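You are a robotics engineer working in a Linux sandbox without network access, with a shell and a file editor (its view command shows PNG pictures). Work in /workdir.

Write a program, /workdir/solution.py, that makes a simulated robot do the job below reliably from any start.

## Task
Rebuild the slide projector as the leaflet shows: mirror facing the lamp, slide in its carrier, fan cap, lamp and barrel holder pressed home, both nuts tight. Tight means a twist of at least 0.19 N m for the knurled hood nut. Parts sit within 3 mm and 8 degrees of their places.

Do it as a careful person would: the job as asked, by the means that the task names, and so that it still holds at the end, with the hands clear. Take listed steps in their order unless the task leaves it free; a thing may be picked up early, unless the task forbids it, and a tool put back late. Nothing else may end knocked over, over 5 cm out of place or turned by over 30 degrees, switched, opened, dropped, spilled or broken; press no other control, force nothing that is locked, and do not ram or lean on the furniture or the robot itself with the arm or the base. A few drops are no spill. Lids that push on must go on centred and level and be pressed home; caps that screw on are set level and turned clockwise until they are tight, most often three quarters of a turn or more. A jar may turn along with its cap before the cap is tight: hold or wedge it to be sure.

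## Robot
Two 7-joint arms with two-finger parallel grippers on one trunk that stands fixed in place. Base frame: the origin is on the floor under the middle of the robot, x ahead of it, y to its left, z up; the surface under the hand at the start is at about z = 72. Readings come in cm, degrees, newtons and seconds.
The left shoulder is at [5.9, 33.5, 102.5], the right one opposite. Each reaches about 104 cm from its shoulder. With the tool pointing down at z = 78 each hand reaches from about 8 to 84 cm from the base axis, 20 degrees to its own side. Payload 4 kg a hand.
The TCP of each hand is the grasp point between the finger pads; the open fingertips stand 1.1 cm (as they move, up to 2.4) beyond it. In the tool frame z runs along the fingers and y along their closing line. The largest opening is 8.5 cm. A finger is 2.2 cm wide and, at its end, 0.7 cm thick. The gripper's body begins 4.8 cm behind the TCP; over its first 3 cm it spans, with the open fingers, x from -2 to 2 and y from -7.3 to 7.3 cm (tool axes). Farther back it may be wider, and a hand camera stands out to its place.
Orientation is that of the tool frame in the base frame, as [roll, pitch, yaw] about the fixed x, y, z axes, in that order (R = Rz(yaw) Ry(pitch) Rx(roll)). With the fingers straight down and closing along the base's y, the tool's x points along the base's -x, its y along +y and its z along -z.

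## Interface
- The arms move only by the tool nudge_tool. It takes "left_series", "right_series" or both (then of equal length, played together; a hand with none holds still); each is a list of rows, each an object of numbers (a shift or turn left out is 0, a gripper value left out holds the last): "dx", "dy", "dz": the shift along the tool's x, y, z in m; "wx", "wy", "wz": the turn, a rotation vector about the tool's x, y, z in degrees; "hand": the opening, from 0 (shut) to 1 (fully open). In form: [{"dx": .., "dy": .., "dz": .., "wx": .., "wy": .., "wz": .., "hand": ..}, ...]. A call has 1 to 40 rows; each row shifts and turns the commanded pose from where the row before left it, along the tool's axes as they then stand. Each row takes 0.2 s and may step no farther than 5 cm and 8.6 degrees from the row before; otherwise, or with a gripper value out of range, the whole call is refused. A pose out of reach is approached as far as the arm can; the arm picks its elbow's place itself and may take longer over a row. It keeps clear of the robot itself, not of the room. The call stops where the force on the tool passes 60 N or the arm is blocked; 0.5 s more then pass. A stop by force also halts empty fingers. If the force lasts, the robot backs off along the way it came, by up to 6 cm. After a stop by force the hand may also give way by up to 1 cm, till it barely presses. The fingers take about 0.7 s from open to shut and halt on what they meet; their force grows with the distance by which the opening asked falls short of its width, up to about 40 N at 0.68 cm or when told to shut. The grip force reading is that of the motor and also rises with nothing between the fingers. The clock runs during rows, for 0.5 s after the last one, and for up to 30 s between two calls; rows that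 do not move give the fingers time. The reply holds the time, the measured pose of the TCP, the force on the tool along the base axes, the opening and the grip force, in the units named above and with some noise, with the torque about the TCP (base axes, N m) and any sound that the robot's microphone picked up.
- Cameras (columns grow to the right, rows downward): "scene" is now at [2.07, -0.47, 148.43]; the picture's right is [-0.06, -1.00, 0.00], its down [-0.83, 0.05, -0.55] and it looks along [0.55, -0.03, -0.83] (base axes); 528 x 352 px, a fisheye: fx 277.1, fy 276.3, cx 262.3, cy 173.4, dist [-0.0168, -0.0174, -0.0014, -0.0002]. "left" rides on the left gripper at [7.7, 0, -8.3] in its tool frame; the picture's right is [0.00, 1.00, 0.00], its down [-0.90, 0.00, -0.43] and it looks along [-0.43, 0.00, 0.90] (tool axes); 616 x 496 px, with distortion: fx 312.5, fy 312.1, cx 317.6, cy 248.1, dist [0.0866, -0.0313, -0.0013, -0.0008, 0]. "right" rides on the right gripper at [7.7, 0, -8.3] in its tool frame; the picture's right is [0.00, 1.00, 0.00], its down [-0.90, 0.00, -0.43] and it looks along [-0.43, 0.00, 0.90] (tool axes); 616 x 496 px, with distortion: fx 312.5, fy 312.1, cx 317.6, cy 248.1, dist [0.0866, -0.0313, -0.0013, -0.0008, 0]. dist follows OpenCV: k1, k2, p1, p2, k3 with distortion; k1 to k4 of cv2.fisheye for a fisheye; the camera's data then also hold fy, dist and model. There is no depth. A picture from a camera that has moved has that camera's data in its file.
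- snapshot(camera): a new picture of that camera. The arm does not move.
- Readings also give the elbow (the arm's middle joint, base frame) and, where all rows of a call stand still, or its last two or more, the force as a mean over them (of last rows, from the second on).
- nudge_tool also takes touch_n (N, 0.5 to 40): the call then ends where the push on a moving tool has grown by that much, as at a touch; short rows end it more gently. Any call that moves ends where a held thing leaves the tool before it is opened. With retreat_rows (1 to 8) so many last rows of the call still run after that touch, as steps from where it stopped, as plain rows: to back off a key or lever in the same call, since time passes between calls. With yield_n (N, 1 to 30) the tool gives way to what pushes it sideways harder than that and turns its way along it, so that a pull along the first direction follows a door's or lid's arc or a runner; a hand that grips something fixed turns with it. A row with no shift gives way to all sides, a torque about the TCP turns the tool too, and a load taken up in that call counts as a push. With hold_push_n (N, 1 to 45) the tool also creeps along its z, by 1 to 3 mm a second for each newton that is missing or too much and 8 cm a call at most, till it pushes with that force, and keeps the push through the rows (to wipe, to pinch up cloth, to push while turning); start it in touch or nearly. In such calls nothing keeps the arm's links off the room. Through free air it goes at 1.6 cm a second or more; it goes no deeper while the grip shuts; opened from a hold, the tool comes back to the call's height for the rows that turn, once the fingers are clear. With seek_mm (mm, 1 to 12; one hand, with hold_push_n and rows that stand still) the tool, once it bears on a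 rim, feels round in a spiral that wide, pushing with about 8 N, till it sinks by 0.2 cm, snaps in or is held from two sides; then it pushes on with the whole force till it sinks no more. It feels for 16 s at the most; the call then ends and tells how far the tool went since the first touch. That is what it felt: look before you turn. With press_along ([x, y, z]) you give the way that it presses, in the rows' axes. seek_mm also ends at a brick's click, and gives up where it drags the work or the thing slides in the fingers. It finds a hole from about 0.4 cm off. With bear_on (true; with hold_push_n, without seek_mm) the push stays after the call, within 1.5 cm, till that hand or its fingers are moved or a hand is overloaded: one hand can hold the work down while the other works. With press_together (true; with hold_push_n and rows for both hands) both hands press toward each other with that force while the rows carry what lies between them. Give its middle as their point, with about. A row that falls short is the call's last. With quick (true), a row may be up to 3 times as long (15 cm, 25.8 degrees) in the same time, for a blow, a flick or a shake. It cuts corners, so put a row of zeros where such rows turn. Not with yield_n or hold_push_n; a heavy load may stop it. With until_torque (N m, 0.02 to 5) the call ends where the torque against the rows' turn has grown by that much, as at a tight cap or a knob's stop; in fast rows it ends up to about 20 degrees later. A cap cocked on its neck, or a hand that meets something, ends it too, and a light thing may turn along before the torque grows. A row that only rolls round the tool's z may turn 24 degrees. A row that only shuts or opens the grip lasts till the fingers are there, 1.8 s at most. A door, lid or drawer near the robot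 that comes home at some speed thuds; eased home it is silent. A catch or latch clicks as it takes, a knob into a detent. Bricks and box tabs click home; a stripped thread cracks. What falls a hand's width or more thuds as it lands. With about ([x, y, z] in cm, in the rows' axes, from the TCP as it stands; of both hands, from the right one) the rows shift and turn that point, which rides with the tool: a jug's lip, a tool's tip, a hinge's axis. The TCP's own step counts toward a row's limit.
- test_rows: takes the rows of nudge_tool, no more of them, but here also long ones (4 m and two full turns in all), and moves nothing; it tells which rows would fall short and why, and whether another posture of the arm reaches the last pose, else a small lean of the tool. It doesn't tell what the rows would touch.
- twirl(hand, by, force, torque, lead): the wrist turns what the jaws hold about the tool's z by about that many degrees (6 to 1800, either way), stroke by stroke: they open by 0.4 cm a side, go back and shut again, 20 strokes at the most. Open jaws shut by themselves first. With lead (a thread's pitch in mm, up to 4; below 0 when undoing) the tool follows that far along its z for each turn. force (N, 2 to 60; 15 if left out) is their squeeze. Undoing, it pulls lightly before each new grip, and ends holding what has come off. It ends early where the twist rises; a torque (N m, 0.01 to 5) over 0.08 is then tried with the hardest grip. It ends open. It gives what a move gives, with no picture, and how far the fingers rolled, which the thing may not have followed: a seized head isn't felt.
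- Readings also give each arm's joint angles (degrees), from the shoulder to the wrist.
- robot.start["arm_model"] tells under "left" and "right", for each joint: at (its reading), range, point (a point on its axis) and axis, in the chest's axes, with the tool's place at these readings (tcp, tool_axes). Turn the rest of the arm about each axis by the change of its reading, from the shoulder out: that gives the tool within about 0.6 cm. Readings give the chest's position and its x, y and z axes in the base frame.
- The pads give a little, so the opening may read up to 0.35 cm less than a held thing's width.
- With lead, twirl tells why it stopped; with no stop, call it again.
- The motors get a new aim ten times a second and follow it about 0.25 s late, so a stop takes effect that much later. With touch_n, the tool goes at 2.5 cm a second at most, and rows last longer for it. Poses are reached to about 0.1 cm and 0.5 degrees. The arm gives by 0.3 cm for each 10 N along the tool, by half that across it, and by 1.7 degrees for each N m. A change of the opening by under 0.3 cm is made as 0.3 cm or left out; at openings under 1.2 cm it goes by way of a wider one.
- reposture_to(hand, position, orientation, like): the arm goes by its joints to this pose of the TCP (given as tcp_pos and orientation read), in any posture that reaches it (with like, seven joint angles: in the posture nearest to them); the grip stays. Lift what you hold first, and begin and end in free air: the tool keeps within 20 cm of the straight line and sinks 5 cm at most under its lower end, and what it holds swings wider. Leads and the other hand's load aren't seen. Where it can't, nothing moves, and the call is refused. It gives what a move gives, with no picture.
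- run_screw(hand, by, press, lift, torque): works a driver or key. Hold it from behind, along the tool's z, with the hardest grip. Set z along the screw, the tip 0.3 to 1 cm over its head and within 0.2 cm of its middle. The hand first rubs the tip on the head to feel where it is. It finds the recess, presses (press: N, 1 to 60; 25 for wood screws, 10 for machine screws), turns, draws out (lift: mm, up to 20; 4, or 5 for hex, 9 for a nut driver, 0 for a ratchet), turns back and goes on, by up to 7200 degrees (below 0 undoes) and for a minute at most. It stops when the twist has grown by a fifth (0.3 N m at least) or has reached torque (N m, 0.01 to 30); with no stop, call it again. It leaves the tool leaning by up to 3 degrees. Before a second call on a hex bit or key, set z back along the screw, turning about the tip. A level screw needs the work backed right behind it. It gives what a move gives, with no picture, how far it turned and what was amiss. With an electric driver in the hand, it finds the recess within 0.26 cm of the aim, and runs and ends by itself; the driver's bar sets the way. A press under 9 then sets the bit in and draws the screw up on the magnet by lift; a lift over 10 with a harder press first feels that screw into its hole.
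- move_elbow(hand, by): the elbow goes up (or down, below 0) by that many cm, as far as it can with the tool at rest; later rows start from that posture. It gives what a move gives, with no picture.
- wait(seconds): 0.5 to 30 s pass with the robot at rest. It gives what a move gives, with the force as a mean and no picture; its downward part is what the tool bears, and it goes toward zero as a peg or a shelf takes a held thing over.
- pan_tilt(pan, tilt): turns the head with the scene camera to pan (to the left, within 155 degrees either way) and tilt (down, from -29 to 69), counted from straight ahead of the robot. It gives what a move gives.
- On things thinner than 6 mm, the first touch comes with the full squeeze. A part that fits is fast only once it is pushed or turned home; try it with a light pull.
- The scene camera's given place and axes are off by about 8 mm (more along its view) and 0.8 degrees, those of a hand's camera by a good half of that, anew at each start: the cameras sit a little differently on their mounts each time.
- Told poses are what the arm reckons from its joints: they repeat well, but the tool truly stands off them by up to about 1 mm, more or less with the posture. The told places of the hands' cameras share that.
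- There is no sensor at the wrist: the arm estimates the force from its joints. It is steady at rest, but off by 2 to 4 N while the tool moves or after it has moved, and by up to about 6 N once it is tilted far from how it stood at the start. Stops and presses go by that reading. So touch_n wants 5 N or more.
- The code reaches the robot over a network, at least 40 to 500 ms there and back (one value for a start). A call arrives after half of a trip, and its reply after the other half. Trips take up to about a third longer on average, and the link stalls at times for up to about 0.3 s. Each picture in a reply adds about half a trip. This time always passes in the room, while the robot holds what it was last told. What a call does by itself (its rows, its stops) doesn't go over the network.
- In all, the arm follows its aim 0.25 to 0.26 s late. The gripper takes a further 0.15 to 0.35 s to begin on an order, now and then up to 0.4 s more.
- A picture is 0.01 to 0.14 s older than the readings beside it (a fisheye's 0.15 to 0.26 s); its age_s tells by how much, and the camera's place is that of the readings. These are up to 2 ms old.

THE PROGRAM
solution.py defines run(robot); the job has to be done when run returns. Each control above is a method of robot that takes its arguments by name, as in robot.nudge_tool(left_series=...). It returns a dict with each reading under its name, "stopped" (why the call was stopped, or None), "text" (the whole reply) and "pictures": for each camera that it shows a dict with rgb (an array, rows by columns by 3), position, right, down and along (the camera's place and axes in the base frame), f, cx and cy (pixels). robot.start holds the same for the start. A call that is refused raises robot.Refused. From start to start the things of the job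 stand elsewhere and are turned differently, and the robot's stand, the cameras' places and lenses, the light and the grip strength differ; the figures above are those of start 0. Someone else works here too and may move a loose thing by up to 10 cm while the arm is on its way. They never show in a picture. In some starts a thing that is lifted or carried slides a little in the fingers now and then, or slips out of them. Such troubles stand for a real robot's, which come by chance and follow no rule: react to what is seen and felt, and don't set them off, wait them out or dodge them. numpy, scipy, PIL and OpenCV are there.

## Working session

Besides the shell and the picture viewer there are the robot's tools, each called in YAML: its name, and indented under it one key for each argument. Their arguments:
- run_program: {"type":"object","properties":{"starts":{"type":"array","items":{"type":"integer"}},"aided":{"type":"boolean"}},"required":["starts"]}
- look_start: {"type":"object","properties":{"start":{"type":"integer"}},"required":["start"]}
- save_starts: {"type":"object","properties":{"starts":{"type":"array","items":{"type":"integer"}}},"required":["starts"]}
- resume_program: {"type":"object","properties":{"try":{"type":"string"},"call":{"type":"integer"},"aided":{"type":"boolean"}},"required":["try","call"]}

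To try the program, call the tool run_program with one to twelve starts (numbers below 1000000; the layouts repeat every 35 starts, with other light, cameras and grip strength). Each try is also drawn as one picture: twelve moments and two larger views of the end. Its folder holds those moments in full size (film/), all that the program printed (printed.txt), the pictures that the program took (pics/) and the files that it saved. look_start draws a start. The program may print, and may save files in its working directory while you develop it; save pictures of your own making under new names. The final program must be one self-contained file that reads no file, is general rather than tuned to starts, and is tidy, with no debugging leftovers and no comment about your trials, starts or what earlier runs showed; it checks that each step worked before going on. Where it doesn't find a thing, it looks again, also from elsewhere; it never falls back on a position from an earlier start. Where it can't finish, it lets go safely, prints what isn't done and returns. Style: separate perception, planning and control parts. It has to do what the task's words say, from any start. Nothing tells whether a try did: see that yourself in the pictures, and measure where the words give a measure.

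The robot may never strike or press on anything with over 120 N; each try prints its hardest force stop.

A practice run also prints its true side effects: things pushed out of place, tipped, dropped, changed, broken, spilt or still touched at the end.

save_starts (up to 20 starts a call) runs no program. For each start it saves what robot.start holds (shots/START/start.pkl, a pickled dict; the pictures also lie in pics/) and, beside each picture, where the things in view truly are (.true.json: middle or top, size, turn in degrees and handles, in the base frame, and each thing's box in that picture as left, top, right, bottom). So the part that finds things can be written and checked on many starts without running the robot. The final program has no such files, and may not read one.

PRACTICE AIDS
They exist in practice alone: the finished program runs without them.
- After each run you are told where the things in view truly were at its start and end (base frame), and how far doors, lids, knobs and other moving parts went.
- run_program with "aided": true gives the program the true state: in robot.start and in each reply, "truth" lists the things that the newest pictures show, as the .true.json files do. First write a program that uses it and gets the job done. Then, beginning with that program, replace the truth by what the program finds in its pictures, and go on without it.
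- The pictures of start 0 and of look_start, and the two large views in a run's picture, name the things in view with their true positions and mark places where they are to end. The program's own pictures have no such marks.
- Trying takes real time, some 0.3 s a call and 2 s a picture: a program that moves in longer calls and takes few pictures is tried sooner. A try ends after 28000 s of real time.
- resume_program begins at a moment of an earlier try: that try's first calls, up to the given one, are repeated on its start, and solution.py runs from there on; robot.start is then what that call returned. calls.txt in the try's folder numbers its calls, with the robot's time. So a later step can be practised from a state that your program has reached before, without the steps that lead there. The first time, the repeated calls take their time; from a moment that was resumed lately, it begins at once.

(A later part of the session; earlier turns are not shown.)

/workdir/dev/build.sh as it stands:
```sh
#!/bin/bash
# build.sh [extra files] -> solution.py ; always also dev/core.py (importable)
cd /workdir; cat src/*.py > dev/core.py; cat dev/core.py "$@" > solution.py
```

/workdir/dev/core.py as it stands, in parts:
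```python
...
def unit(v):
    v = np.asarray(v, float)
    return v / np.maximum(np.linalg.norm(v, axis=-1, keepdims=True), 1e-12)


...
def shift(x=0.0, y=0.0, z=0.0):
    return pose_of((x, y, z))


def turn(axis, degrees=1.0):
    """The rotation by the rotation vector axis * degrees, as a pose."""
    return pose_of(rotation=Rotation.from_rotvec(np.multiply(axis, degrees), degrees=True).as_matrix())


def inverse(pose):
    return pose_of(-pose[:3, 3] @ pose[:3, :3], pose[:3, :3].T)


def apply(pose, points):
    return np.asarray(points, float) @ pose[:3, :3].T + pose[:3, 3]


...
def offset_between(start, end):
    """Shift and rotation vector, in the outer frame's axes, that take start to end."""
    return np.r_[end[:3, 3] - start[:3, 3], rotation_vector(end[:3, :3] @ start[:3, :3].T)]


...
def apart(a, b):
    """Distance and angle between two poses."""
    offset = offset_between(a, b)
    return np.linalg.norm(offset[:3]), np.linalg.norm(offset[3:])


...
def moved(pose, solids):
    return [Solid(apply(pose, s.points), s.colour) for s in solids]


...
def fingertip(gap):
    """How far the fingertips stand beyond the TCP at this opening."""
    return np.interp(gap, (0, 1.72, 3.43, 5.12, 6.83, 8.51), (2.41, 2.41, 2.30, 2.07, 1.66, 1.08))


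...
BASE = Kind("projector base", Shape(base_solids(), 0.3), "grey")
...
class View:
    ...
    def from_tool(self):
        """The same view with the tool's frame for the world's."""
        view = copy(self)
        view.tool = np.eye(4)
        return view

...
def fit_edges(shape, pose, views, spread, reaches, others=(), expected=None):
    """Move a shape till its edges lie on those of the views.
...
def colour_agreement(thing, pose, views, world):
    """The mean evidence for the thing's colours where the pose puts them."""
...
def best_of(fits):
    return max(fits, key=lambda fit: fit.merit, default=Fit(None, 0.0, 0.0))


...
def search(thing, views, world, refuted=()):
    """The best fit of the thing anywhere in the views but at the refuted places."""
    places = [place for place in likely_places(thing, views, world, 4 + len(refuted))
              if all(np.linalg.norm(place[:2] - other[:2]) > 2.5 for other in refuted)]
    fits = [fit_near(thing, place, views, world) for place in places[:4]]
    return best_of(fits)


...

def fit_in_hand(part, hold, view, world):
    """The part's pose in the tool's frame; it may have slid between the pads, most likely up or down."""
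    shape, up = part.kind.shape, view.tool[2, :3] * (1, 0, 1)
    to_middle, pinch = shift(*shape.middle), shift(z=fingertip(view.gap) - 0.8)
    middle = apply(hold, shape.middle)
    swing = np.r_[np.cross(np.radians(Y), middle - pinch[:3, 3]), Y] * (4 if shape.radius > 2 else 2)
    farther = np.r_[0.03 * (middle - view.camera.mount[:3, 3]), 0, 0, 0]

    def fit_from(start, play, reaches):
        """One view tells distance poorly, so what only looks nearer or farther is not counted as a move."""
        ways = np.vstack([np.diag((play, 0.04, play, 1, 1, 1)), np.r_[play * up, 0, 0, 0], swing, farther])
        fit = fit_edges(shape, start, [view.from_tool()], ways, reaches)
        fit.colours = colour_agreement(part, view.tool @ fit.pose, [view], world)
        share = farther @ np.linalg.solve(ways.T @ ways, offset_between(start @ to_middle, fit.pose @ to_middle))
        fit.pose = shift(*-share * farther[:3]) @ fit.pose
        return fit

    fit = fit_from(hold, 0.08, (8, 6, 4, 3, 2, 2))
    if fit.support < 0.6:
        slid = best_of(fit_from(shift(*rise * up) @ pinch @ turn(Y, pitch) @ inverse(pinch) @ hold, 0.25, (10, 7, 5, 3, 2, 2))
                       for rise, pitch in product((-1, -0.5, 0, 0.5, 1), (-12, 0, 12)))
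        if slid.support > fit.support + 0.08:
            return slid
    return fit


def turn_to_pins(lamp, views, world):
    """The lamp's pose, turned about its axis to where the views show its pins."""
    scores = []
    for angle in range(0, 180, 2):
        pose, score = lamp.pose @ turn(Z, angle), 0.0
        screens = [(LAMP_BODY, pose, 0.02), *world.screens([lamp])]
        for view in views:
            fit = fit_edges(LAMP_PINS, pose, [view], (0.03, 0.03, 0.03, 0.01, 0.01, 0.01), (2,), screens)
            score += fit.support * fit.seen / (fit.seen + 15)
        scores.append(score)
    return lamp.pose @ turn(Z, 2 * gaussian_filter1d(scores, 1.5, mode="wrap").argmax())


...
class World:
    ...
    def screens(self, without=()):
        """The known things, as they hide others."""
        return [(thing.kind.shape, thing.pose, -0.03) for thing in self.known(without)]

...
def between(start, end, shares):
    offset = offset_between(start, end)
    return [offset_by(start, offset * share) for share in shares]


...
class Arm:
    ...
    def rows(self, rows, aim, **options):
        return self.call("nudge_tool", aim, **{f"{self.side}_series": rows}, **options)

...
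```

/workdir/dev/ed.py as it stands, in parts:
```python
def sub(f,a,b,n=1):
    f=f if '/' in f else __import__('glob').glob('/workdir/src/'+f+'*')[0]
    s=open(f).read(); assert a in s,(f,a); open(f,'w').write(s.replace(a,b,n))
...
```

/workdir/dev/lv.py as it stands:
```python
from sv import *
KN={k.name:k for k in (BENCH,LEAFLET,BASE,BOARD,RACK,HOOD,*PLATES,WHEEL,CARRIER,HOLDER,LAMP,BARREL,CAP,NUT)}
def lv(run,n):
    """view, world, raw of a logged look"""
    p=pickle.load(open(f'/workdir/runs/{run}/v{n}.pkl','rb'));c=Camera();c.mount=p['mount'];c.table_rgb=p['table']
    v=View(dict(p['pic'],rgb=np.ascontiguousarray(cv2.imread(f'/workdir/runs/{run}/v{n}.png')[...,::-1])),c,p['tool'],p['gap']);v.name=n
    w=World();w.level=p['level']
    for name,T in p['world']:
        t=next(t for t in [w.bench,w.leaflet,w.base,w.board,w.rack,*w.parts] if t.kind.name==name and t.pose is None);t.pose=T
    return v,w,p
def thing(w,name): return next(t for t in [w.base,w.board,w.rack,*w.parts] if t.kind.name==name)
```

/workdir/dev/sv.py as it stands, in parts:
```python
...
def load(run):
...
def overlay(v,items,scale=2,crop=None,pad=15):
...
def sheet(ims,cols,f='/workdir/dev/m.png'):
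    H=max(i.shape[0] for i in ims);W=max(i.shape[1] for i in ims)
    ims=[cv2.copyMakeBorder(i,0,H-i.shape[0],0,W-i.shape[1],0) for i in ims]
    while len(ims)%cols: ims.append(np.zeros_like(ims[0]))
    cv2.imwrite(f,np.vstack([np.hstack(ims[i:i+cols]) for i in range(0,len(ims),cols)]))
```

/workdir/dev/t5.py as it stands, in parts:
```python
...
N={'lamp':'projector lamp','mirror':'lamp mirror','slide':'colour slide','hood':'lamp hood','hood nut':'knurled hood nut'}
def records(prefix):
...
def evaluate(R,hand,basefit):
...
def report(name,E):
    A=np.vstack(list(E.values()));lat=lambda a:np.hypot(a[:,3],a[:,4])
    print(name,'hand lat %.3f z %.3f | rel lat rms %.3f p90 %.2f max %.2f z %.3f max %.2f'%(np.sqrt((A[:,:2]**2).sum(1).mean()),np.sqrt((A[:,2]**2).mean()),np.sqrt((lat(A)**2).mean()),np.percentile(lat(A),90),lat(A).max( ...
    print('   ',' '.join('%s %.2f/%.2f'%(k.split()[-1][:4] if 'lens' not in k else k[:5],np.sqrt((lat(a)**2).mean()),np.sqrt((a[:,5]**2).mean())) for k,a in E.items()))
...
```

View /workdir/dev/m.png

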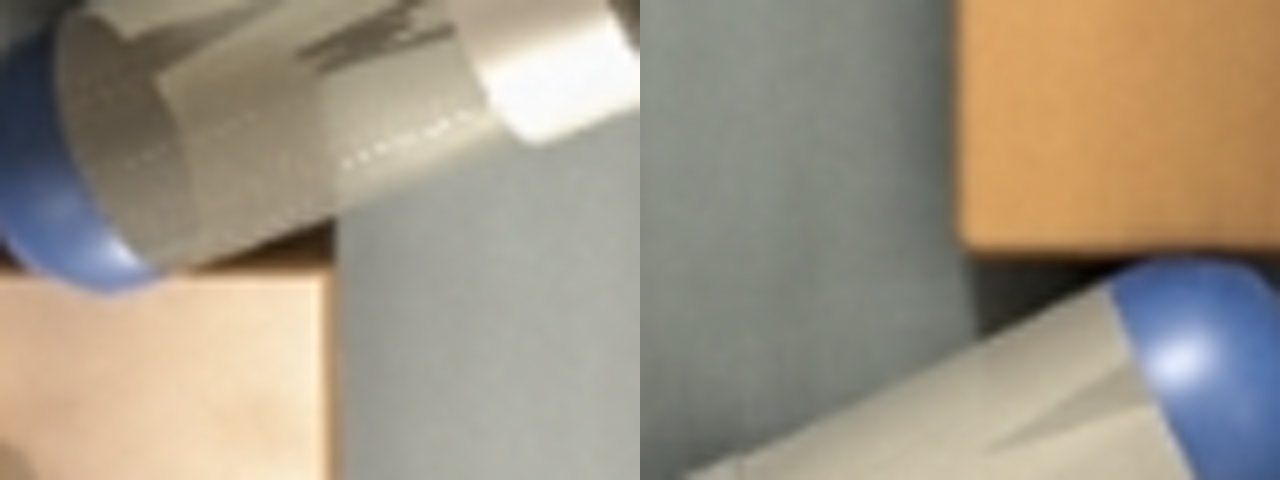

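```bash
cd /workdir/dev && cat t5.py ins.py ed.py
```

```text
"""replay of in-hand and base fits before each insertion"""
from lv import *
import re,collections,core
N={'lamp':'projector lamp','mirror':'lamp mirror','slide':'colour slide','hood':'lamp hood','hood nut':'knurled hood nut'}
def records(prefix):
    out=[]
    for d in sorted(glob.glob('/workdir/runs/%s*'%prefix)):
        run=d.split('/')[-1];vs=[];ins=False
        for l in open(d+'/log.txt'):
            if '- grasp' in l: vs=[];ins=False
            if '- insert' in l: ins=True
            if '- set_down' in l: ins=False
            if m:=re.search(r'hand v(\d+)',l):
                vs.append(int(m[1]))
                if ins and len(vs)==3: out.append((run,list(vs)))
    return out
def rel(p,kind,hold,base):
    t=min((np.array(t['centre']) for t in p['truth'] if t['name']==N.get(kind.name,kind.name)),key=lambda c:np.linalg.norm(c-p['tool'][:3,3]))
    c=apply(p['tool']@hold,kind.shape.middle)
    tb=[t for t in p['truth'] if t['name']=='projector base']
    B=shift(min((54.5,59.5,64.5),key=lambda x:abs(x-base[0,3])),tb[0]['centre'][1] if tb else base[1,3],72)@turn(Z,-90)
    seat=apply(inverse(B),t)
    return t-c,(t-c)-(apply(B,seat)-apply(base,seat))
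def evaluate(R,hand,basefit):
    E=collections.defaultdict(list)
    for run,L in R:
        kind=KN[L[0][2]['load']];hold=hold0=L[0][2]['hold'];w=L[1][1];part=next(t for t in w.parts if t.kind is kind and t.pose is None)
        for v,_,p in L:
            f=hand(part,hold,v,w)
            if f.support>.35: hold=f.pose
        base=w.base.pose
        for V in ([L[1][0]],[L[1][0],L[2][0]]):
            for v in V: v.load=[(kind.shape,v.tool@hold,.05)]
            base=basefit(base,V,w)
        E[kind.name].append(np.r_[rel(L[2][2],kind,hold,base)])
    return {k:np.array(v) for k,v in E.items()}
def report(name,E):
    A=np.vstack(list(E.values()));lat=lambda a:np.hypot(a[:,3],a[:,4])
    print(name,'hand lat %.3f z %.3f | rel lat rms %.3f p90 %.2f max %.2f z %.3f max %.2f'%(np.sqrt((A[:,:2]**2).sum(1).mean()),np.sqrt((A[:,2]**2).mean()),np.sqrt((lat(A)**2).mean()),np.percentile(lat(A),90),lat(A).max(),np.sqrt((A[:,5]**2).mean()),abs(A[:,5]).max()))
    print('   ',' '.join('%s %.2f/%.2f'%(k.split()[-1][:4] if 'lens' not in k else k[:5],np.sqrt((lat(a)**2).mean()),np.sqrt((a[:,5]**2).mean())) for k,a in E.items()))
def loadall(prefix): return [(run,[lv(run,n) for n in vs]) for run,vs in records(prefix)]
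import re,sys,glob,numpy as np,collections
R=collections.defaultdict(list)
def vec(s): return np.array(s.split(),float)
for d in sorted(glob.glob('/workdir/runs/%s*'%sys.argv[1])):
    s=None;cur=None;ins=False
    for l in open(d+'/log.txt'):
        if m:=re.search(r'== (.*) real',l): s=m[1];ins=False
        if '- insert' in l: ins=True
        if '- let_go' in l or 'SETBACK' in l or 'twirl' in l: ins=False
        if not ins: continue
        if m:=re.search(r'hand v.*true-fit \[(.*)\]',l): tf=vec(m[1])
        if m:=re.search(r"touch_n': 7} d \[.*?\] miss \[(.*?)\]",l):
            z=vec(m[1])[2]-.3;cur=['%s: e%.2f,%+.2f z%.2f'%(d.split('start')[-1],np.hypot(*tf[:2]),tf[2],z+tf[2])];R[s].append(cur)
        if m:=re.search(r"hold_push_n': (\d+)(.*?)} d \[(.*?)\]",l):
            v=vec(m[3]);cur.append('%s%s(%.2f,%.2f)%s'%('S' if m[2] else 'P',m[1],np.hypot(*v[:2]),v[2],'*' if 'snap' in l else ''))
for k,L in R.items():
    if len(sys.argv)<3 or any(a in k for a in sys.argv[2:]): print(k,'|',' | '.join(' '.join(c) for c in L))
def sub(f,a,b,n=1):
    f=f if '/' in f else __import__('glob').glob('/workdir/src/'+f+'*')[0]
    s=open(f).read(); assert a in s,(f,a); open(f,'w').write(s.replace(a,b,n))
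def between(f,a,b,new):
    f=f if '/' in f else __import__('glob').glob('/workdir/src/'+f+'*')[0]
    s=open(f).read();i=s.index(a);j=s.index(b,i) if b else len(s);open(f,'w').write(s[:i]+new+s[j:])
```

```bash
cd /workdir/dev && cat > t6.py <<'E'
from t5 import *
def chains(prefix):
    out=[]
    for d in sorted(glob.glob('/workdir/runs/%s*'%prefix)):
        run=d.split('/')[-1]
        for l in open(d+'/log.txt'):
            if '- grasp' in l: out.append((run,[]))
            if m:=re.search(r'hand v(\d+)',l): out[-1][1].append(int(m[1]))
    return [(r,v[:4]) for r,v in out if v]
def truec(p,kind):
    L=[np.array(t['centre']) for t in p['truth'] if t['name']==N.get(kind.name,kind.name)]
    return apply(inverse(p['tool']),min(L,key=lambda c:np.linalg.norm(c-p['tool'][:3,3]))) if L else None
if __name__=='__main__':
  for pre in ('021','022','023'):
    for run,vs in chains(pre):
        P=[pickle.load(open(f'/workdir/runs/{run}/v{n}.pkl','rb')) for n in vs];kind=KN[P[0]['load']]
        prev=apply(P[0]['hold'],kind.shape.middle);up0=P[0]['tool'][2,:3]
        for k,(n,p) in enumerate(zip(vs,P)):
            c=truec(p,kind)
            if c is None: continue
            d=c-prev
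            if np.linalg.norm(d)>(.25 if k==0 else .12): print(run,n,k,kind.name,d.round(2),'up before',up0.round(2),'now',p['tool'][2,:3].round(2))
            prev=c;up0=p['tool'][2,:3]
E
python3 t6.py
```

```text
Traceback (most recent call last):
  File "/workdir/dev/t6.py", line 15, in <module>
    for run,vs in chains(pre):
                  ~~~~~~^^^^^
  File "/workdir/dev/t6.py", line 8, in chains
    if m:=re.search(r'hand v(\d+)',l): out[-1][1].append(int(m[1]))
                                       ~~~^^^^
IndexError: list index out of range
```

```bash
cd /workdir/dev && sed -i "s/if m:=re.search(r'hand v(\\\\d+)',l): out\[-1\]/if (m:=re.search(r'hand v(\\\\d+)',l)) and out and out[-1][0]==run: out[-1]/" t6.py && sed -i "s/('021','022','023')/('022','023')/" t6.py && python3 t6.py
```

```text
022_start1 146 1 lamp [ 0.15 -0.01 -0.02] up before [-0.23 -0.   -0.97] now [-0.23  0.   -0.97]
022_start1 172 1 lamp [-0.02 -0.11 -0.06] up before [ 0.71 -0.05 -0.71] now [-0.7   0.   -0.71]
022_start1 245 3 lamp [-0.07 -0.04 -0.11] up before [-0.71  0.01 -0.71] now [-0.71 -0.   -0.7 ]
022_start1 376 1 green heat filter [0.1  0.07 0.04] up before [ 0. -0. -1.] now [-0.03 -0.   -1.  ]
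022_start1 450 1 hood [ 0.12  0.05 -0.03] up before [-0.26 -0.   -0.97] now [-0.26  0.   -0.97]
022_start1 530 1 hood nut [ 0.16 -0.11 -0.04] up before [-0.26 -0.   -0.97] now [-0.28 -0.   -0.96]
022_start1 671 1 lens barrel [ 0.14 -0.08 -0.03] up before [-0.09 -0.02 -1.  ] now [-0.03  0.05 -1.  ]
022_start10 108 1 fan cap [-0.17  0.    0.03] up before [ 0.  0. -1.] now [ 0.01 -0.   -1.  ]
022_start10 196 0 mirror [ 0.23  0.1  -0.04] up before [ 0.  0. -1.] now [ 0.  0. -1.]
022_start10 500 1 slide carrier [ 0.04  0.12 -0.01] up before [ 0.  0. -1.] now [ 0.02  0.   -1.  ]
022_start2 102 1 fan cap [ 0.   -0.13 -0.1 ] up before [-0.  0. -1.] now [ 0.01 -0.   -1.  ]
022_start2 182 3 lamp [-0.07  0.08  0.06] up before [-0.86  0.01 -0.5 ] now [-0.83 -0.04 -0.56]
022_start2 776 1 barrel holder [-0.15  0.07  0.09] up before [ 0.05 -0.   -1.  ] now [-0.25 -0.01 -0.97]
022_start4 417 1 hood nut [ 0.06  0.04 -0.1 ] up before [ 0. -0. -1.] now [ 0.02  0.   -1.  ]
022_start4 420 2 hood nut [-0.07 -0.04  0.11] up before [ 0.02  0.   -1.  ] now [ 0.03  0.   -1.  ]
022_start4 458 1 hood nut [-0.09  0.05 -0.14] up before [ 0. -0. -1.] now [ 0.02  0.   -1.  ]
022_start5 88 2 fan wheel [-0.07  0.04 -0.1 ] up before [ 0.02 -0.01 -1.  ] now [ 0.01  0.   -1.  ]
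022_start5 176 3 lamp [-0.1   0.05  0.05] up before [-0.71 -0.   -0.7 ] now [-0.73 -0.03 -0.69]
022_start5 330 1 steel-framed lens [-0.11  0.04  0.56] up before [-0.  0. -1.] now [ 0.  0. -1.]
022_start5 370 2 hood [ 0.08 -0.07 -0.07] up before [-0.    0.01 -1.  ] now [-0.    0.01 -1.  ]
022_start5 406 2 hood nut [-0.09 -0.03 -0.08] up before [-0.03 -0.01 -1.  ] now [-0.05 -0.01 -1.  ]
022_start5 488 1 slide carrier [ 0.11 -0.03 -0.04] up before [-0. -0. -1.] now [ 0.01  0.   -1.  ]
022_start6 446 2 hood nut [ 0.02 -0.12 -0.08] up before [ 0.    0.01 -1.  ] now [ 0.01 -0.   -1.  ]
022_start9 206 1 lamp [-0.12 -0.04  0.02] up before [ 0.25 -0.2  -0.95] now [ 0.27  0.13 -0.95]
022_start9 236 2 lamp [-0.06  0.11  0.06] up before [-0.71 -0.   -0.7 ] now [-0.71 -0.   -0.7 ]
022_start9 274 0 mirror [ 0.3   0.01 -0.08] up before [ 0. -0. -1.] now [ 0. -0. -1.]
022_start9 320 1 brass-framed lens [-0.08  0.08 -0.05] up before [ 0.  0. -1.] now [-0.01 -0.   -1.  ]
022_start9 358 1 green heat filter [-0.1   0.1  -0.03] up before [-0.  0. -1.] now [-0.03 -0.   -1.  ]
022_start9 514 1 hood nut [-0.1   0.13 -0.03] up before [-0.26  0.   -0.97] now [-0.27 -0.   -0.96]
022_start9 579 1 slide carrier [-0.11 -0.03  0.05] up before [-0.5  -0.   -0.87] now [-0.52 -0.   -0.85]
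023_start12 176 1 lamp [ 0.22 -0.08  0.18] up before [ 0.71 -0.02 -0.71] now [-0.71  0.01 -0.7 ]
023_start12 223 1 mirror [ 0.05 -0.    0.74] up before [ 0.  0. -1.] now [-0.01  0.01 -1.  ]
023_start12 456 1 hood nut [0.08 0.09 0.03] up before [-0. -0. -1.] now [-0.04  0.   -1.  ]
023_start12 567 0 lens barrel [-0.19  0.02  0.19] up before [ 0.09 -0.01 -1.  ] now [ 0.09 -0.01 -1.  ]
023_start12 570 1 lens barrel [ 0.09  0.08 -0.02] up before [ 0.09 -0.01 -1.  ] now [ 0.01 -0.   -1.  ]
023_start12 606 1 barrel holder [ 0.05 -0.11 -0.21] up before [ 0.5  -0.   -0.87] now [-0.86 -0.   -0.52]
023_start12 609 2 barrel holder [-0.1  -0.03  0.08] up before [-0.86 -0.   -0.52] now [-0.85 -0.   -0.52]
023_start13 361 1 steel-framed lens [-0.01 -0.02  0.52] up before [-0.  0. -1.] now [ 0.  0. -1.]
023_start13 405 3 hood [ 0.   -0.11  0.44] up before [ 0.  0. -1.] now [-0.01  0.01 -1.  ]
023_start13 668 1 barrel holder [ 0.04  0.1  -0.09] up before [ 0.19  0.01 -0.98] now [ 0.02 -0.   -1.  ]
023_start13 695 1 barrel holder [0.1  0.08 0.25] up before [ 0.5   0.   -0.87] now [-0.86  0.   -0.5 ]
023_start14 378 1 hood [ 0.12  0.04 -0.1 ] up before [-0.  0. -1.] now [-0.01 -0.01 -1.  ]
023_start14 381 2 hood [ 0.07 -0.06  0.12] up before [-0.01 -0.01 -1.  ] now [-0.    0.01 -1.  ]
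023_start14 567 1 slide [-0.01 -0.11  0.05] up before [-0. -0. -1.] now [ 0.01 -0.   -1.  ]
023_start15 359 1 hood [-0.17  0.13 -0.03] up before [-0.26 -0.   -0.97] now [-0.26 -0.01 -0.97]
023_start15 587 2 slide [-0.08  0.09  0.02] up before [ 0.    0.01 -1.  ] now [ 0.    0.01 -1.  ]
023_start16 309 1 green heat filter [-0.07  0.03  0.56] up before [ 0.  0. -1.] now [-0.01 -0.01 -1.  ]
023_start16 312 2 green heat filter [ 0.08 -0.    0.11] up before [-0.01 -0.01 -1.  ] now [ 0.  0. -1.]
023_start16 460 1 hood nut [-0.07 -0.05 -0.32] up before [ 0. -0. -1.] now [-0.05 -0.01 -1.  ]
023_start3 103 1 fan cap [0.03 0.02 0.28] up before [ 0.  0. -1.] now [ 0.01 -0.   -1.  ]
023_start3 389 0 hood [ 0.05 -0.03  0.5 ] up before [ 0. -0. -1.] now [ 0. -0. -1.]
023_start3 431 1 hood nut [-0.03 -0.1   0.07] up before [-0.26 -0.   -0.97] now [-0.25  0.   -0.97]
023_start3 571 2 slide carrier [-0.03 -0.02  0.42] up before [ 0.02 -0.   -1.  ] now [ 0.01 -0.   -1.  ]
023_start3 807 1 barrel holder [-0.09 -0.    0.28] up before [ 0.26  0.   -0.97] now [ 0.26 -0.01 -0.97]
023_start4 201 0 mirror [0.16 0.04 0.5 ] up before [ 0.  0. -1.] now [ 0.  0. -1.]
023_start4 546 1 slide [-0.1  -0.06  0.46] up before [-0.  0. -1.] now [-0. -0. -1.]
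023_start4 549 2 slide [ 0.03  0.1  -0.07] up before [-0. -0. -1.] now [-0.05 -0.   -1.  ]
023_start4 555 3 slide [ 0.05 -0.13 -0.01] up before [-0.05 -0.   -1.  ] now [-0.06 -0.   -1.  ]
023_start4 744 1 barrel holder [ 0.02 -0.09 -0.08] up before [ 0.23  0.03 -0.97] now [ 0.51  0.   -0.86]
023_start4 770 1 barrel holder [-0.08  0.16  0.05] up before [ 0.5  -0.   -0.87] now [-0.87  0.   -0.49]
023_start7 154 1 lamp [0.12 0.07 0.42] up before [ 0.86  0.15 -0.5 ] now [-0.51 -0.   -0.86]
023_start7 379 0 hood [ 0.06 -0.11  0.22] up before [-0.  0. -1.] now [-0.  0. -1.]
023_start7 383 1 hood [-0.1   0.09 -0.02] up before [-0.  0. -1.] now [-0.01 -0.   -1.  ]
023_start7 576 2 hood nut [-0.14 -0.   -0.01] up before [ 0.02 -0.   -1.  ] now [ 0.02 -0.   -1.  ]
023_start7 613 1 slide carrier [0.1  0.08 0.  ] up before [-0. -0. -1.] now [ 0.01 -0.01 -1.  ]
023_start7 653 1 slide [-0.13 -0.01  0.03] up before [ 0.  0. -1.] now [ 0.  0. -1.]
023_start8 101 1 fan cap [-0.01  0.29  0.06] up before [ 0. -0. -1.] now [ 0.01 -0.01 -1.  ]
023_start8 148 1 lamp [-0.09 -0.18  0.03] up before [ 0.   -0.09 -1.  ] now [ 0.03 -0.01 -1.  ]
023_start8 176 1 lamp [0.21 0.02 0.  ] up before [ 0.71  0.01 -0.71] now [-0.71  0.   -0.71]
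023_start8 567 0 slide [ 0.05 -0.05  0.26] up before [-0.  0. -1.] now [-0.  0. -1.]
023_start8 605 1 lens barrel [-0.05 -0.11 -0.01] up before [-0.09  0.03 -1.  ] now [-0.01 -0.   -1.  ]
023_start8 641 1 barrel holder [ 0.18 -0.04 -0.02] up before [ 0.22 -0.01 -0.98] now [ 0.02 -0.01 -1.  ]
023_start8 667 1 barrel holder [ 0.03 -0.12 -0.11] up before [ 0.5   0.   -0.87] now [-0.86 -0.   -0.51]
```

```bash
cd /workdir/dev && cat > t7.py <<'E'
from t6 import *
out=[]
for pre in ('022','023'):
  for run,vs in chains(pre):
    L=[lv(run,n) for n in vs];kind=KN[L[0][2]['load']];hold=L[0][2]['hold'];shape=kind.shape;rows=[]
    for n,(v,w,p) in zip(vs,L):
        c=truec(p,kind)
        if c is None: break
        pinch=shift(z=fingertip(v.gap)-.8);middle=apply(hold,shape.middle)
        swing=np.r_[np.cross(np.radians(Y),middle-pinch[:3,3]),Y]*(4 if shape.radius>2 else 2)
        ways=np.vstack([np.diag((.4,.04,.4,1,1,1)),swing]);up=v.tool[2,:3]*(1,0,1)
        F=[fit_edges(shape,shift(*-s*up)@hold,[v.from_tool()],ways,(10,7,5,3,2,2)) for s in (0,.5)]
        f=max(F,key=lambda f:f.support)
        r=unit((middle-v.camera.mount[:3,3])*(1,0,1));nn=np.array([r[2],0,-r[0]])
        e=apply(f.pose,shape.middle)-middle;t=c-middle
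        rows.append((n,f.support,e@nn,e@r,t@nn,t@r,-up@nn,-up@r))
    out.append((run,kind.name,np.array(rows)))
pickle.dump(out,open('slides.pkl','wb'))
E
time python3 t7.py; cat > t.py <<'E'
import pickle,numpy as np,collections
np.set_printoptions(suppress=True,precision=2,linewidth=200)
D=collections.defaultdict(list)
for run,k,R in pickle.load(open('slides.pkl','rb')):
    if len(R)==0: continue
    slid=np.hypot(R[:,4],R[:,5]).max()>.25
    if not slid: D[k].append(R[:3])
    else: print(run,k,' | '.join('%.2f: %.2f %.2f (%.2f %.2f)'%tuple(r[1:6]) for r in R[:3]))
for k,L in D.items():
    A=np.vstack(L);S=np.vstack([np.diff(R,axis=0) for R in L])
    print('%-18s'%k,len(L),'est mean',A[:,2:4].mean(0),'sd',A[:,2:4].std(0),'max',abs(A[:,2:4]).max(0),'true sd',A[:,4:6].std(0),'err sd',(A[:,2:4]-A[:,4:6]).std(0),'step sd',S[:,2:4].std(0),'max',abs(S[:,2:4]).max(0))
E
python3 t.py
```

```text
022_start5 steel-framed lens 0.78: 0.01 -0.03 (0.07 -0.06) | 0.73: 0.32 0.50 (0.30 0.46) | 0.80: 0.33 0.50 (0.32 0.48)
022_start9 mirror 0.73: 0.07 0.03 (0.20 -0.24) | 0.62: 0.06 -0.07 (0.14 -0.25) | 0.58: 0.08 -0.05 (0.10 -0.22)
023_start12 lamp 0.80: -0.04 0.10 (0.03 0.06) | 0.77: 0.28 0.16 (0.32 0.07) | 0.86: 0.28 0.15 (0.33 0.12)
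023_start12 mirror 0.77: 0.11 0.10 (0.06 -0.07) | 0.57: 0.29 0.31 (0.51 0.51) | 0.72: 0.42 0.47 (0.51 0.49)
023_start12 lens barrel 0.64: -0.01 0.07 (-0.03 0.27) | 0.73: -0.01 0.07 (0.03 0.19) | 0.69: -0.02 0.04 (0.08 0.16)
023_start13 steel-framed lens 0.85: 0.00 -0.00 (-0.00 0.04) | 0.71: 0.30 0.49 (0.29 0.47) | 0.74: 0.30 0.48 (0.32 0.54)
023_start13 hood 0.66: -0.01 -0.01 (0.05 0.10) | 0.66: 0.00 0.02 (0.09 0.02) | 0.69: 0.00 0.01 (0.09 0.08)
023_start13 barrel holder 0.76: 0.03 0.05 (0.06 0.05) | 0.75: 0.32 0.10 (0.28 0.20) | 0.66: 0.32 0.09 (0.28 0.18)
023_start15 lamp 0.76: -0.04 0.25 (-0.08 0.12) | 0.77: -0.04 0.20 (-0.06 0.19) | 0.79: -0.03 0.19 (-0.10 0.26)
023_start16 green heat filter 0.65: 0.02 0.14 (-0.01 0.03) | 0.81: 0.37 0.59 (0.26 0.53) | 0.84: 0.38 0.60 (0.38 0.58)
023_start16 hood nut 0.70: -0.02 -0.03 (-0.01 -0.05) | 0.79: -0.20 -0.18 (-0.25 -0.26) | 0.76: -0.20 -0.18 (-0.22 -0.25)
023_start3 hood 0.66: 0.24 0.39 (0.29 0.41) | 0.69: 0.24 0.41 (0.34 0.43) | 0.70: 0.24 0.40 (0.32 0.44)
023_start3 slide carrier 0.77: -0.04 0.10 (-0.08 0.03) | 0.72: -0.04 0.09 (-0.03 0.01) | 0.70: 0.22 0.32 (0.21 0.36)
023_start3 barrel holder 0.68: -0.01 0.01 (-0.04 0.06) | 0.76: 0.05 0.30 (0.04 0.34)
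023_start4 mirror 0.66: 0.37 0.43 (0.41 0.34) | 0.51: 0.39 0.57 (0.40 0.29) | 0.60: 0.40 0.52 (0.36 0.30)
023_start4 slide 0.74: 0.08 0.00 (0.11 0.10) | 0.78: 0.30 0.43 (0.27 0.54) | 0.77: 0.32 0.46 (0.26 0.46)
023_start7 lamp 0.78: 0.04 0.15 (0.00 0.10) | 0.72: 0.17 0.16 (0.35 0.37) | 0.78: 0.17 0.13 (0.33 0.38)
023_start8 slide 0.86: 0.23 0.14 (0.19 0.19) | 0.86: 0.23 0.14 (0.19 0.19) | 0.79: 0.22 0.16 (0.23 0.24)
fan wheel          20 est mean [-0.02  0.03] sd [0.03 0.06] max [0.07 0.19] true sd [0.05 0.06] err sd [0.04 0.07] step sd [0.01 0.08] max [0.03 0.23]
fan cap            19 est mean [0.01 0.04] sd [0.03 0.11] max [0.11 0.44] true sd [0.05 0.07] err sd [0.05 0.1 ] step sd [0.03 0.1 ] max [0.13 0.33]
lamp               22 est mean [-0.01  0.04] sd [0.04 0.07] max [0.08 0.24] true sd [0.06 0.06] err sd [0.05 0.07] step sd [0.01 0.06] max [0.04 0.19]
mirror             13 est mean [0.06 0.1 ] sd [0.03 0.07] max [0.11 0.25] true sd [0.05 0.06] err sd [0.05 0.09] step sd [0.01 0.09] max [0.03 0.23]
brass-framed lens  16 est mean [0.01 0.19] sd [0.03 0.12] max [0.1  0.43] true sd [0.05 0.06] err sd [0.03 0.12] step sd [0.01 0.13] max [0.01 0.32]
green heat filter  15 est mean [0.02 0.16] sd [0.05 0.13] max [0.14 0.46] true sd [0.06 0.04] err sd [0.04 0.13] step sd [0.02 0.11] max [0.08 0.33]
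steel-framed lens  14 est mean [-0.01  0.06] sd [0.03 0.06] max [0.07 0.19] true sd [0.06 0.05] err sd [0.04 0.06] step sd [0.01 0.07] max [0.02 0.17]
hood               15 est mean [0.01 0.05] sd [0.03 0.04] max [0.06 0.22] true sd [0.05 0.06] err sd [0.05 0.06] step sd [0.02 0.03] max [0.06 0.14]
hood nut           48 est mean [-0.02  0.09] sd [0.03 0.11] max [0.13 0.34] true sd [0.05 0.06] err sd [0.04 0.11] step sd [0.01 0.06] max [0.09 0.23]
slide carrier      16 est mean [0.01 0.07] sd [0.04 0.06] max [0.12 0.24] true sd [0.05 0.08] err sd [0.04 0.08] step sd [0.02 0.07] max [0.09 0.2 ]
slide              15 est mean [0.02 0.06] sd [0.03 0.03] max [0.08 0.12] true sd [0.04 0.04] err sd [0.03 0.05] step sd [0.01 0.03] max [0.01 0.09]
lens barrel        15 est mean [-0.02 -0.03] sd [0.03 0.06] max [0.09 0.14] true sd [0.05 0.07] err sd [0.04 0.05] step sd [0.01 0.02] max [0.04 0.06]
barrel holder      23 est mean [0.01 0.02] sd [0.06 0.06] max [0.16 0.24] true sd [0.06 0.06] err sd [0.07 0.08] step sd [0.02 0.05] max [0.03 0.18]
real	0m21.455s
user	0m21.193s
sys	0m0.616s
```

```bash
cd /workdir/dev && cat > t.py <<'E'
from t6 import *
ims=[]
for run,n0,n in (('023_start7',None,154),('023_start12',None,223),('023_start4',None,201)):
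    v,w,p=lv(run,n);kind=KN[p['load']];hold=p['hold'];c=truec(p,kind)
    T=shift(*(c-apply(hold,kind.shape.middle)))@hold;vt=v.from_tool()
    ims+=[overlay(vt,[(kind.shape,hold)],crop=420),overlay(vt,[(kind.shape,T)],crop=420)]
    for s in (hold,T):
        f=fit_edges(kind.shape,s,[vt],(.4,.04,.4,1,4,1),(6,4,3,2,2));print(run,f.support,offset_between(T,f.pose).round(2))
sheet(ims,4)
E
python3 t.py
```

```text
023_start7 0.7165662909613323 [-0.08 -0.05 -0.23  0.05 -1.91 -0.04]
023_start7 0.7077995136419478 [-0.15 -0.04  0.01  0.4   0.8  -0.23]
023_start12 0.42607251809718016 [-0.01  0.02 -0.69 -0.14 -0.48  0.11]
023_start12 0.6979344262293694 [-0.03  0.02  0.04 -0.    0.58  0.12]
023_start4 0.4558978145117458 [-0.12 -0.04 -0.4   0.    2.99  0.07]
023_start4 0.6564970798332044 [-0.08 -0.03  0.06  0.44  0.11 -0.32]
```

View /workdir/dev/m.png

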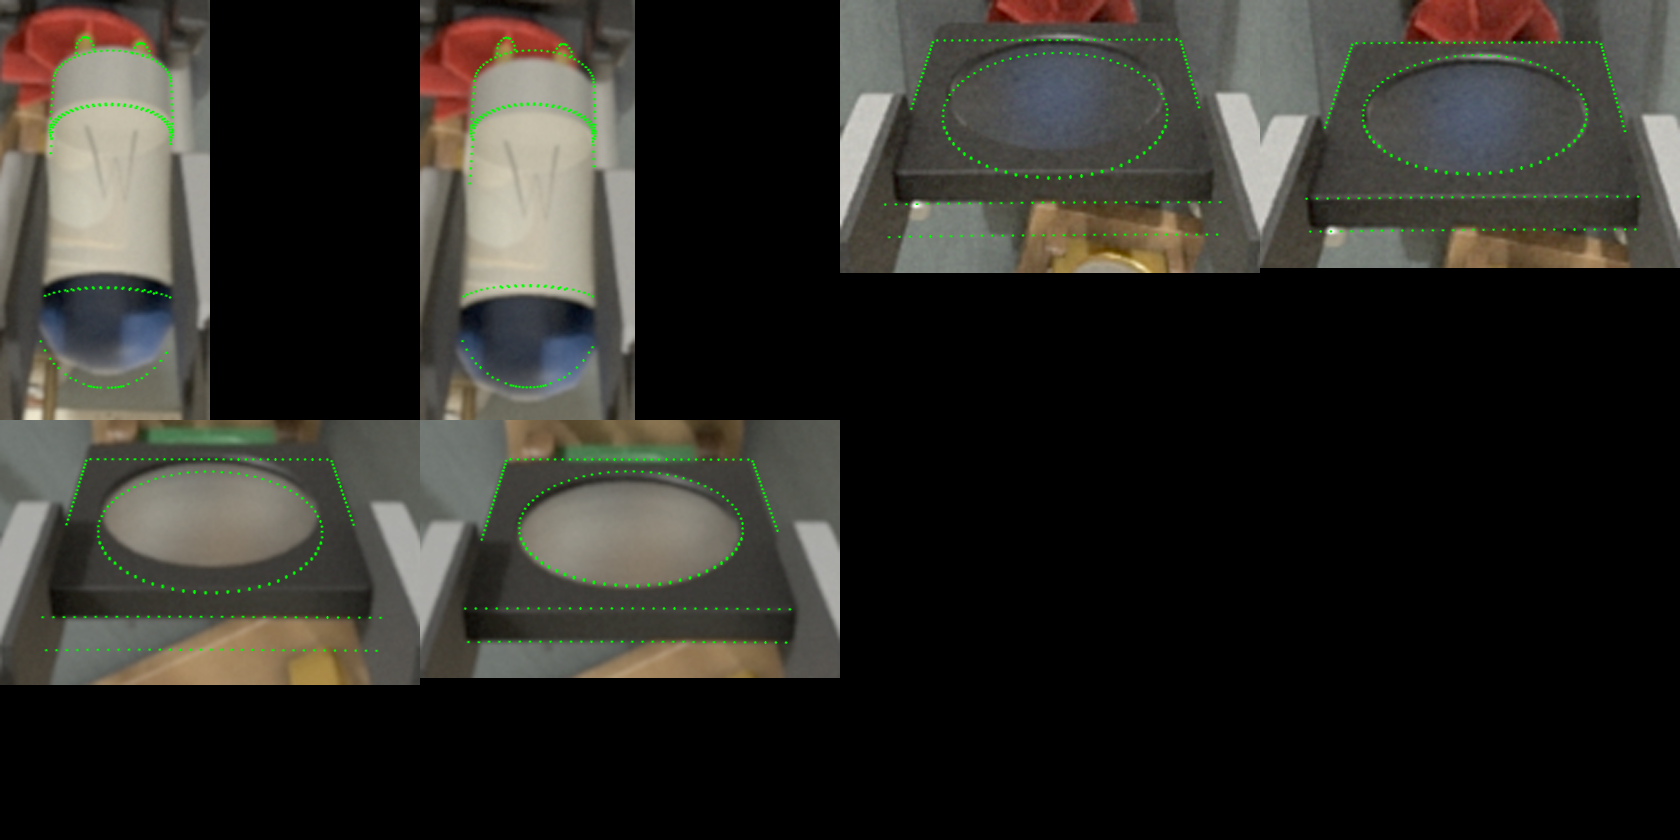

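```bash
cd /workdir/dev && cp core.py core_023.py && cp -r ../src src_023 && cat > e.py <<'E'
from ed import *
between('40','def fit_in_hand','def turn_to_pins','''def fit_in_hand(part, hold, view, world):
    """The part's pose in the tool's frame; it may have swung between the pads or slid, most likely downward."""
    shape, up = part.kind.shape, view.tool[2, :3] * (1, 0, 1)
    pinch, middle = shift(z=fingertip(view.gap) - 0.8), apply(hold, shape.middle)
    swing = np.r_[np.cross(np.radians(Y), middle - pinch[:3, 3]), Y] * (4 if shape.radius > 2 else 2)
    ways = np.vstack([np.diag((0.3, 0.04, 0.3, 1, 1, 1)), swing])

    def fit_from(rise, pitch):
        start = shift(*rise * up) @ pinch @ turn(Y, pitch) @ inverse(pinch) @ hold
        fit = fit_edges(shape, start, [view.from_tool()], ways, (8, 6, 4, 3, 2, 2))
        fit.colours = colour_agreement(part, view.tool @ fit.pose, [view], world)
        return fit

    fit = fit_from(0, 0)
    starts = product((-1.2, -0.8, -0.4, 0, 0.5), (-12, 0, 12)) if fit.support < 0.6 else ((-0.35, 0), (-0.7, 0))
    other = best_of(fit_from(rise, pitch) for rise, pitch in starts)
    if other.support > fit.support + 0.06:
        fit = other

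    # One view tells distance poorly: a part that only looks a little nearer or farther has not moved.
    sight, move = unit(middle - view.camera.mount[:3, 3]), apply(fit.pose, shape.middle) - middle
    farther = move @ sight
    if np.linalg.norm(np.cross(move, sight)[1]) < 0.16 and abs(farther) < 0.5:
        fit.pose = shift(*-farther * sight) @ fit.pose
    return fit


''')
sub('40','np.linalg.norm(np.cross(move, sight)[1])','abs(np.cross(move, sight)[1])')
E
python3 e.py && ./build.sh dev/dbg.py && cat > t.py <<'E'
from t5 import *
import core_023
def bf(base,V,w):
    f=fit_edges(BASE.shape,base,V,(0.08,0.08,0.04,0.03,0.03,0.15),(6,4,3,2,2),w.screens([w.base]));return f.pose if f.support>.35 else base
src=open('core_023.py').read();exec(src[src.index('def fit_in_hand'):src.index('def turn_to_pins')].replace('def fit_in_hand','def old'))
R=records('022')+records('023')
Es={'old':collections.defaultdict(list),'new':collections.defaultdict(list)}
for run,vs in R:
    L=[lv(run,n) for n in vs]
    e={}
    for name,h in (('old',old),('new',fit_in_hand)):
        for k,a in evaluate([(run,L)],h,bf).items(): Es[name][k].append(a[0]);e[name]=a[0]
    if max(np.hypot(*x[3:5]) for x in e.values())>.17 or max(abs(x[5]) for x in e.values())>.2: print(run,vs,k,e['old'][3:].round(2),e['new'][3:].round(2))
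for name,E in Es.items(): report(name,{k:np.array(v) for k,v in E.items()})
E
time python3 t.py
```

```text
022_start2 [507, 510, 513] slide carrier [ 0.01  0.19 -0.05] [ 0.01  0.17 -0.08]
022_start5 [399, 403, 406] hood nut [-0.06 -0.23  0.02] [-0.04 -0.21  0.05]
023_start13 [690, 695, 698] barrel holder [-0.01  0.21  0.05] [-0.02  0.15  0.04]
023_start15 [149, 153, 156] lamp [ 0.06 -0.02 -0.23] [ 0.06 -0.   -0.27]
023_start15 [650, 655, 658] barrel holder [-0.03 -0.22  0.13] [-0.04 -0.08  0.09]
023_start16 [496, 500, 503] slide carrier [0.13 0.12 0.04] [0.13 0.1  0.01]
023_start16 [570, 574, 577] lens barrel [ 0.17  0.08 -0.09] [ 0.17  0.08 -0.09]
023_start3 [564, 568, 571] slide carrier [ 0.06  0.12 -0.42] [ 0.06  0.08 -0.38]
023_start4 [541, 546, 549] slide [-0.05  0.29 -0.43] [-0.05  0.14  0.01]
023_start7 [149, 154, 157] lamp [-0.03  0.28 -0.18] [-0.04  0.32 -0.2 ]
023_start7 [343, 348, 351] steel-framed lens [ 0.07  0.18 -0.05] [ 0.07  0.18 -0.05]
023_start8 [407, 410, 413] hood nut [-0.02 -0.17 -0.11] [-0.   -0.15 -0.07]
023_start8 [448, 452, 455] hood nut [ 0.04 -0.23  0.01] [ 0.06 -0.2   0.04]
023_start8 [502, 505, 508] slide carrier [0.07 0.21 0.02] [ 0.07  0.19 -0.02]
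old hand lat 0.084 z 0.085 | rel lat rms 0.093 p90 0.14 max 0.29 z 0.074 max 0.43
    whee 0.09/0.06 cap 0.07/0.04 lamp 0.10/0.08 mirr 0.08/0.08 brass 0.07/0.04 filt 0.05/0.05 steel 0.08/0.07 hood 0.09/0.06 nut 0.11/0.06 carr 0.13/0.12 slid 0.11/0.13 lens  0.08/0.06 hold 0.11/0.07
new hand lat 0.080 z 0.082 | rel lat rms 0.090 p90 0.14 max 0.33 z 0.069 max 0.38
    whee 0.09/0.06 cap 0.08/0.05 lamp 0.10/0.09 mirr 0.07/0.08 brass 0.07/0.04 filt 0.05/0.05 steel 0.07/0.05 hood 0.09/0.07 nut 0.11/0.06 carr 0.12/0.11 slid 0.10/0.08 lens  0.08/0.06 hold 0.10/0.07
real	1m40.503s
user	2m47.157s
sys	0m0.499s
```

```bash
cd /workdir/dev && cat > t.py <<'E'
from t6 import *
import core
fe=core.fit_edges
def spy(shape,start,*a):
    f=fe(shape,start,*a);print('    %.2f'%f.support,offset_between(hold,start).round(2),offset_between(hold,f.pose).round(2));return f
core.fit_edges=spy
for run,vs in (('023_start3',[564,568,571]),('023_start7',[149,154])):
    L=[lv(run,n) for n in vs];kind=KN[L[0][2]['load']];hold=L[0][2]['hold'];w=L[1][1];part=next(t for t in w.parts if t.kind is kind and t.pose is None)
    for v,_,p in L:
        f=fit_in_hand(part,hold,v,w);hold=f.pose;print(run,v.name,(truec(p,kind)-apply(hold,kind.shape.middle)).round(2))
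E
python3 t.py
```

```text
    0.77 [0. 0. 0. 0. 0. 0.] [-0.12 -0.    0.05 -0.08 -0.73 -0.01]
    0.58 [0.   0.   0.35 0.   0.   0.  ] [-0.31 -0.    0.31 -0.09 -4.8   0.1 ]
    0.50 [0.  0.  0.7 0.  0.  0. ] [ 0.17  0.02  0.56 -0.47  4.24 -0.41]
023_start3 564 [-0.05 -0.04 -0.  ]
    0.72 [0. 0. 0. 0. 0. 0.] [-0.06 -0.    0.07  0.11 -0.03  0.29]
    0.62 [-0.01  0.    0.35  0.    0.    0.  ] [-0.17 -0.02  0.21  0.57 -2.89  0.47]
    0.48 [-0.01  0.    0.7   0.    0.    0.  ] [0.09 0.   0.74 0.   2.97 0.16]
023_start3 568 [ 0.   -0.    0.02]
    0.68 [0. 0. 0. 0. 0. 0.] [ 0.27  0.02  0.09 -0.27  6.36 -0.43]
    0.70 [-0.    0.    0.35  0.    0.    0.  ] [ 0.06  0.01  0.41  0.23  0.98 -0.02]
    0.70 [-0.01  0.    0.7   0.    0.    0.  ] [ 0.05  0.01  0.42  0.18  1.05 -0.08]
023_start3 571 [-0.09 -0.04  0.39]
    0.78 [0. 0. 0. 0. 0. 0.] [-0.02  0.    0.12 -0.09  0.86  0.02]
    0.77 [-0.3   0.    0.17  0.    0.    0.  ] [-0.03  0.    0.13 -0.08  0.96 -0.  ]
    0.77 [-0.6   0.    0.35  0.    0.    0.  ] [-0.03  0.    0.14 -0.06  0.97 -0.01]
023_start7 149 [-0.1  -0.05  0.06]
    0.72 [0. 0. 0. 0. 0. 0.] [-0.06 -0.03  0.24  0.05 -1.93 -0.05]
    0.70 [0.18 0.   0.3  0.   0.   0.  ] [-0.06 -0.03  0.25  0.07 -1.77 -0.07]
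    0.27 [0.36 0.   0.6  0.   0.   0.  ] [ 0.64 -0.02  0.29  0.09  2.44 -0.08]
023_start7 154 [-0.08  0.04  0.4 ]
```

```bash
cd /workdir/dev && cat > e.py <<'E'
from ed import *
between('40','    fit = fit_from(0, 0)','    # One view','''    def appeal(fit):
        distance, angle = apart(hold, fit.pose)
        return fit.merit - 0.04 * distance - 0.006 * angle

    fits = [fit_from(rise, 0) for rise in (0, -0.35, -0.7)]
    if max(fit.support for fit in fits) < 0.6:
        fits += [fit_from(rise, pitch) for rise, pitch in product((-1.2, -0.6, 0, 0.5), (-12, 0, 12))]
    fit = max(fits, key=appeal)

''')
sub('40','[1]) < 0.16','[1]) < 0.13')
E
python3 e.py && ./build.sh dev/dbg.py && cat > t8.py <<'E'
from t5 import *
def bf(base,V,w):
    f=fit_edges(BASE.shape,base,V,(0.08,0.08,0.04,0.03,0.03,0.15),(6,4,3,2,2),w.screens([w.base]));return f.pose if f.support>.35 else base
R=sum((records(p) for p in sys.argv[1:]),[])
E=collections.defaultdict(list)
for run,vs in R:
    L=[lv(run,n) for n in vs]
    for k,a in evaluate([(run,L)],fit_in_hand,bf).items(): E[k].append(a[0]);x=a[0]
    if np.hypot(*x[3:5])>.19 or abs(x[5])>.2: print(run,vs,k,x.round(2))
report('new',{k:np.array(v) for k,v in E.items()})
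E
time python3 t8.py 022 023
```

```text
022_start5 [399, 403, 406] hood nut [-0.02  0.    0.11 -0.04 -0.21  0.05]
023_start15 [149, 153, 156] lamp [ 0.06  0.02 -0.27  0.06 -0.   -0.27]
023_start7 [149, 154, 157] lamp [-0.14  0.26 -0.3  -0.04  0.32 -0.2 ]
023_start7 [228, 233, 236] mirror [-0.03 -0.34  0.04  0.06 -0.26  0.09]
023_start7 [343, 348, 351] steel-framed lens [-0.02  0.09 -0.13  0.07  0.18 -0.05]
023_start8 [448, 452, 455] hood nut [ 0.05 -0.12  0.04  0.06 -0.2   0.04]
023_start8 [502, 505, 508] slide carrier [ 0.06  0.01 -0.04  0.07  0.19 -0.02]
new hand lat 0.083 z 0.077 | rel lat rms 0.091 p90 0.14 max 0.33 z 0.064 max 0.27
    whee 0.09/0.06 cap 0.08/0.05 lamp 0.10/0.09 mirr 0.10/0.08 brass 0.07/0.04 filt 0.06/0.06 steel 0.07/0.05 hood 0.09/0.07 nut 0.11/0.06 carr 0.11/0.05 slid 0.10/0.08 lens  0.08/0.06 hold 0.10/0.07
real	1m1.864s
user	1m36.604s
sys	0m0.477s
```

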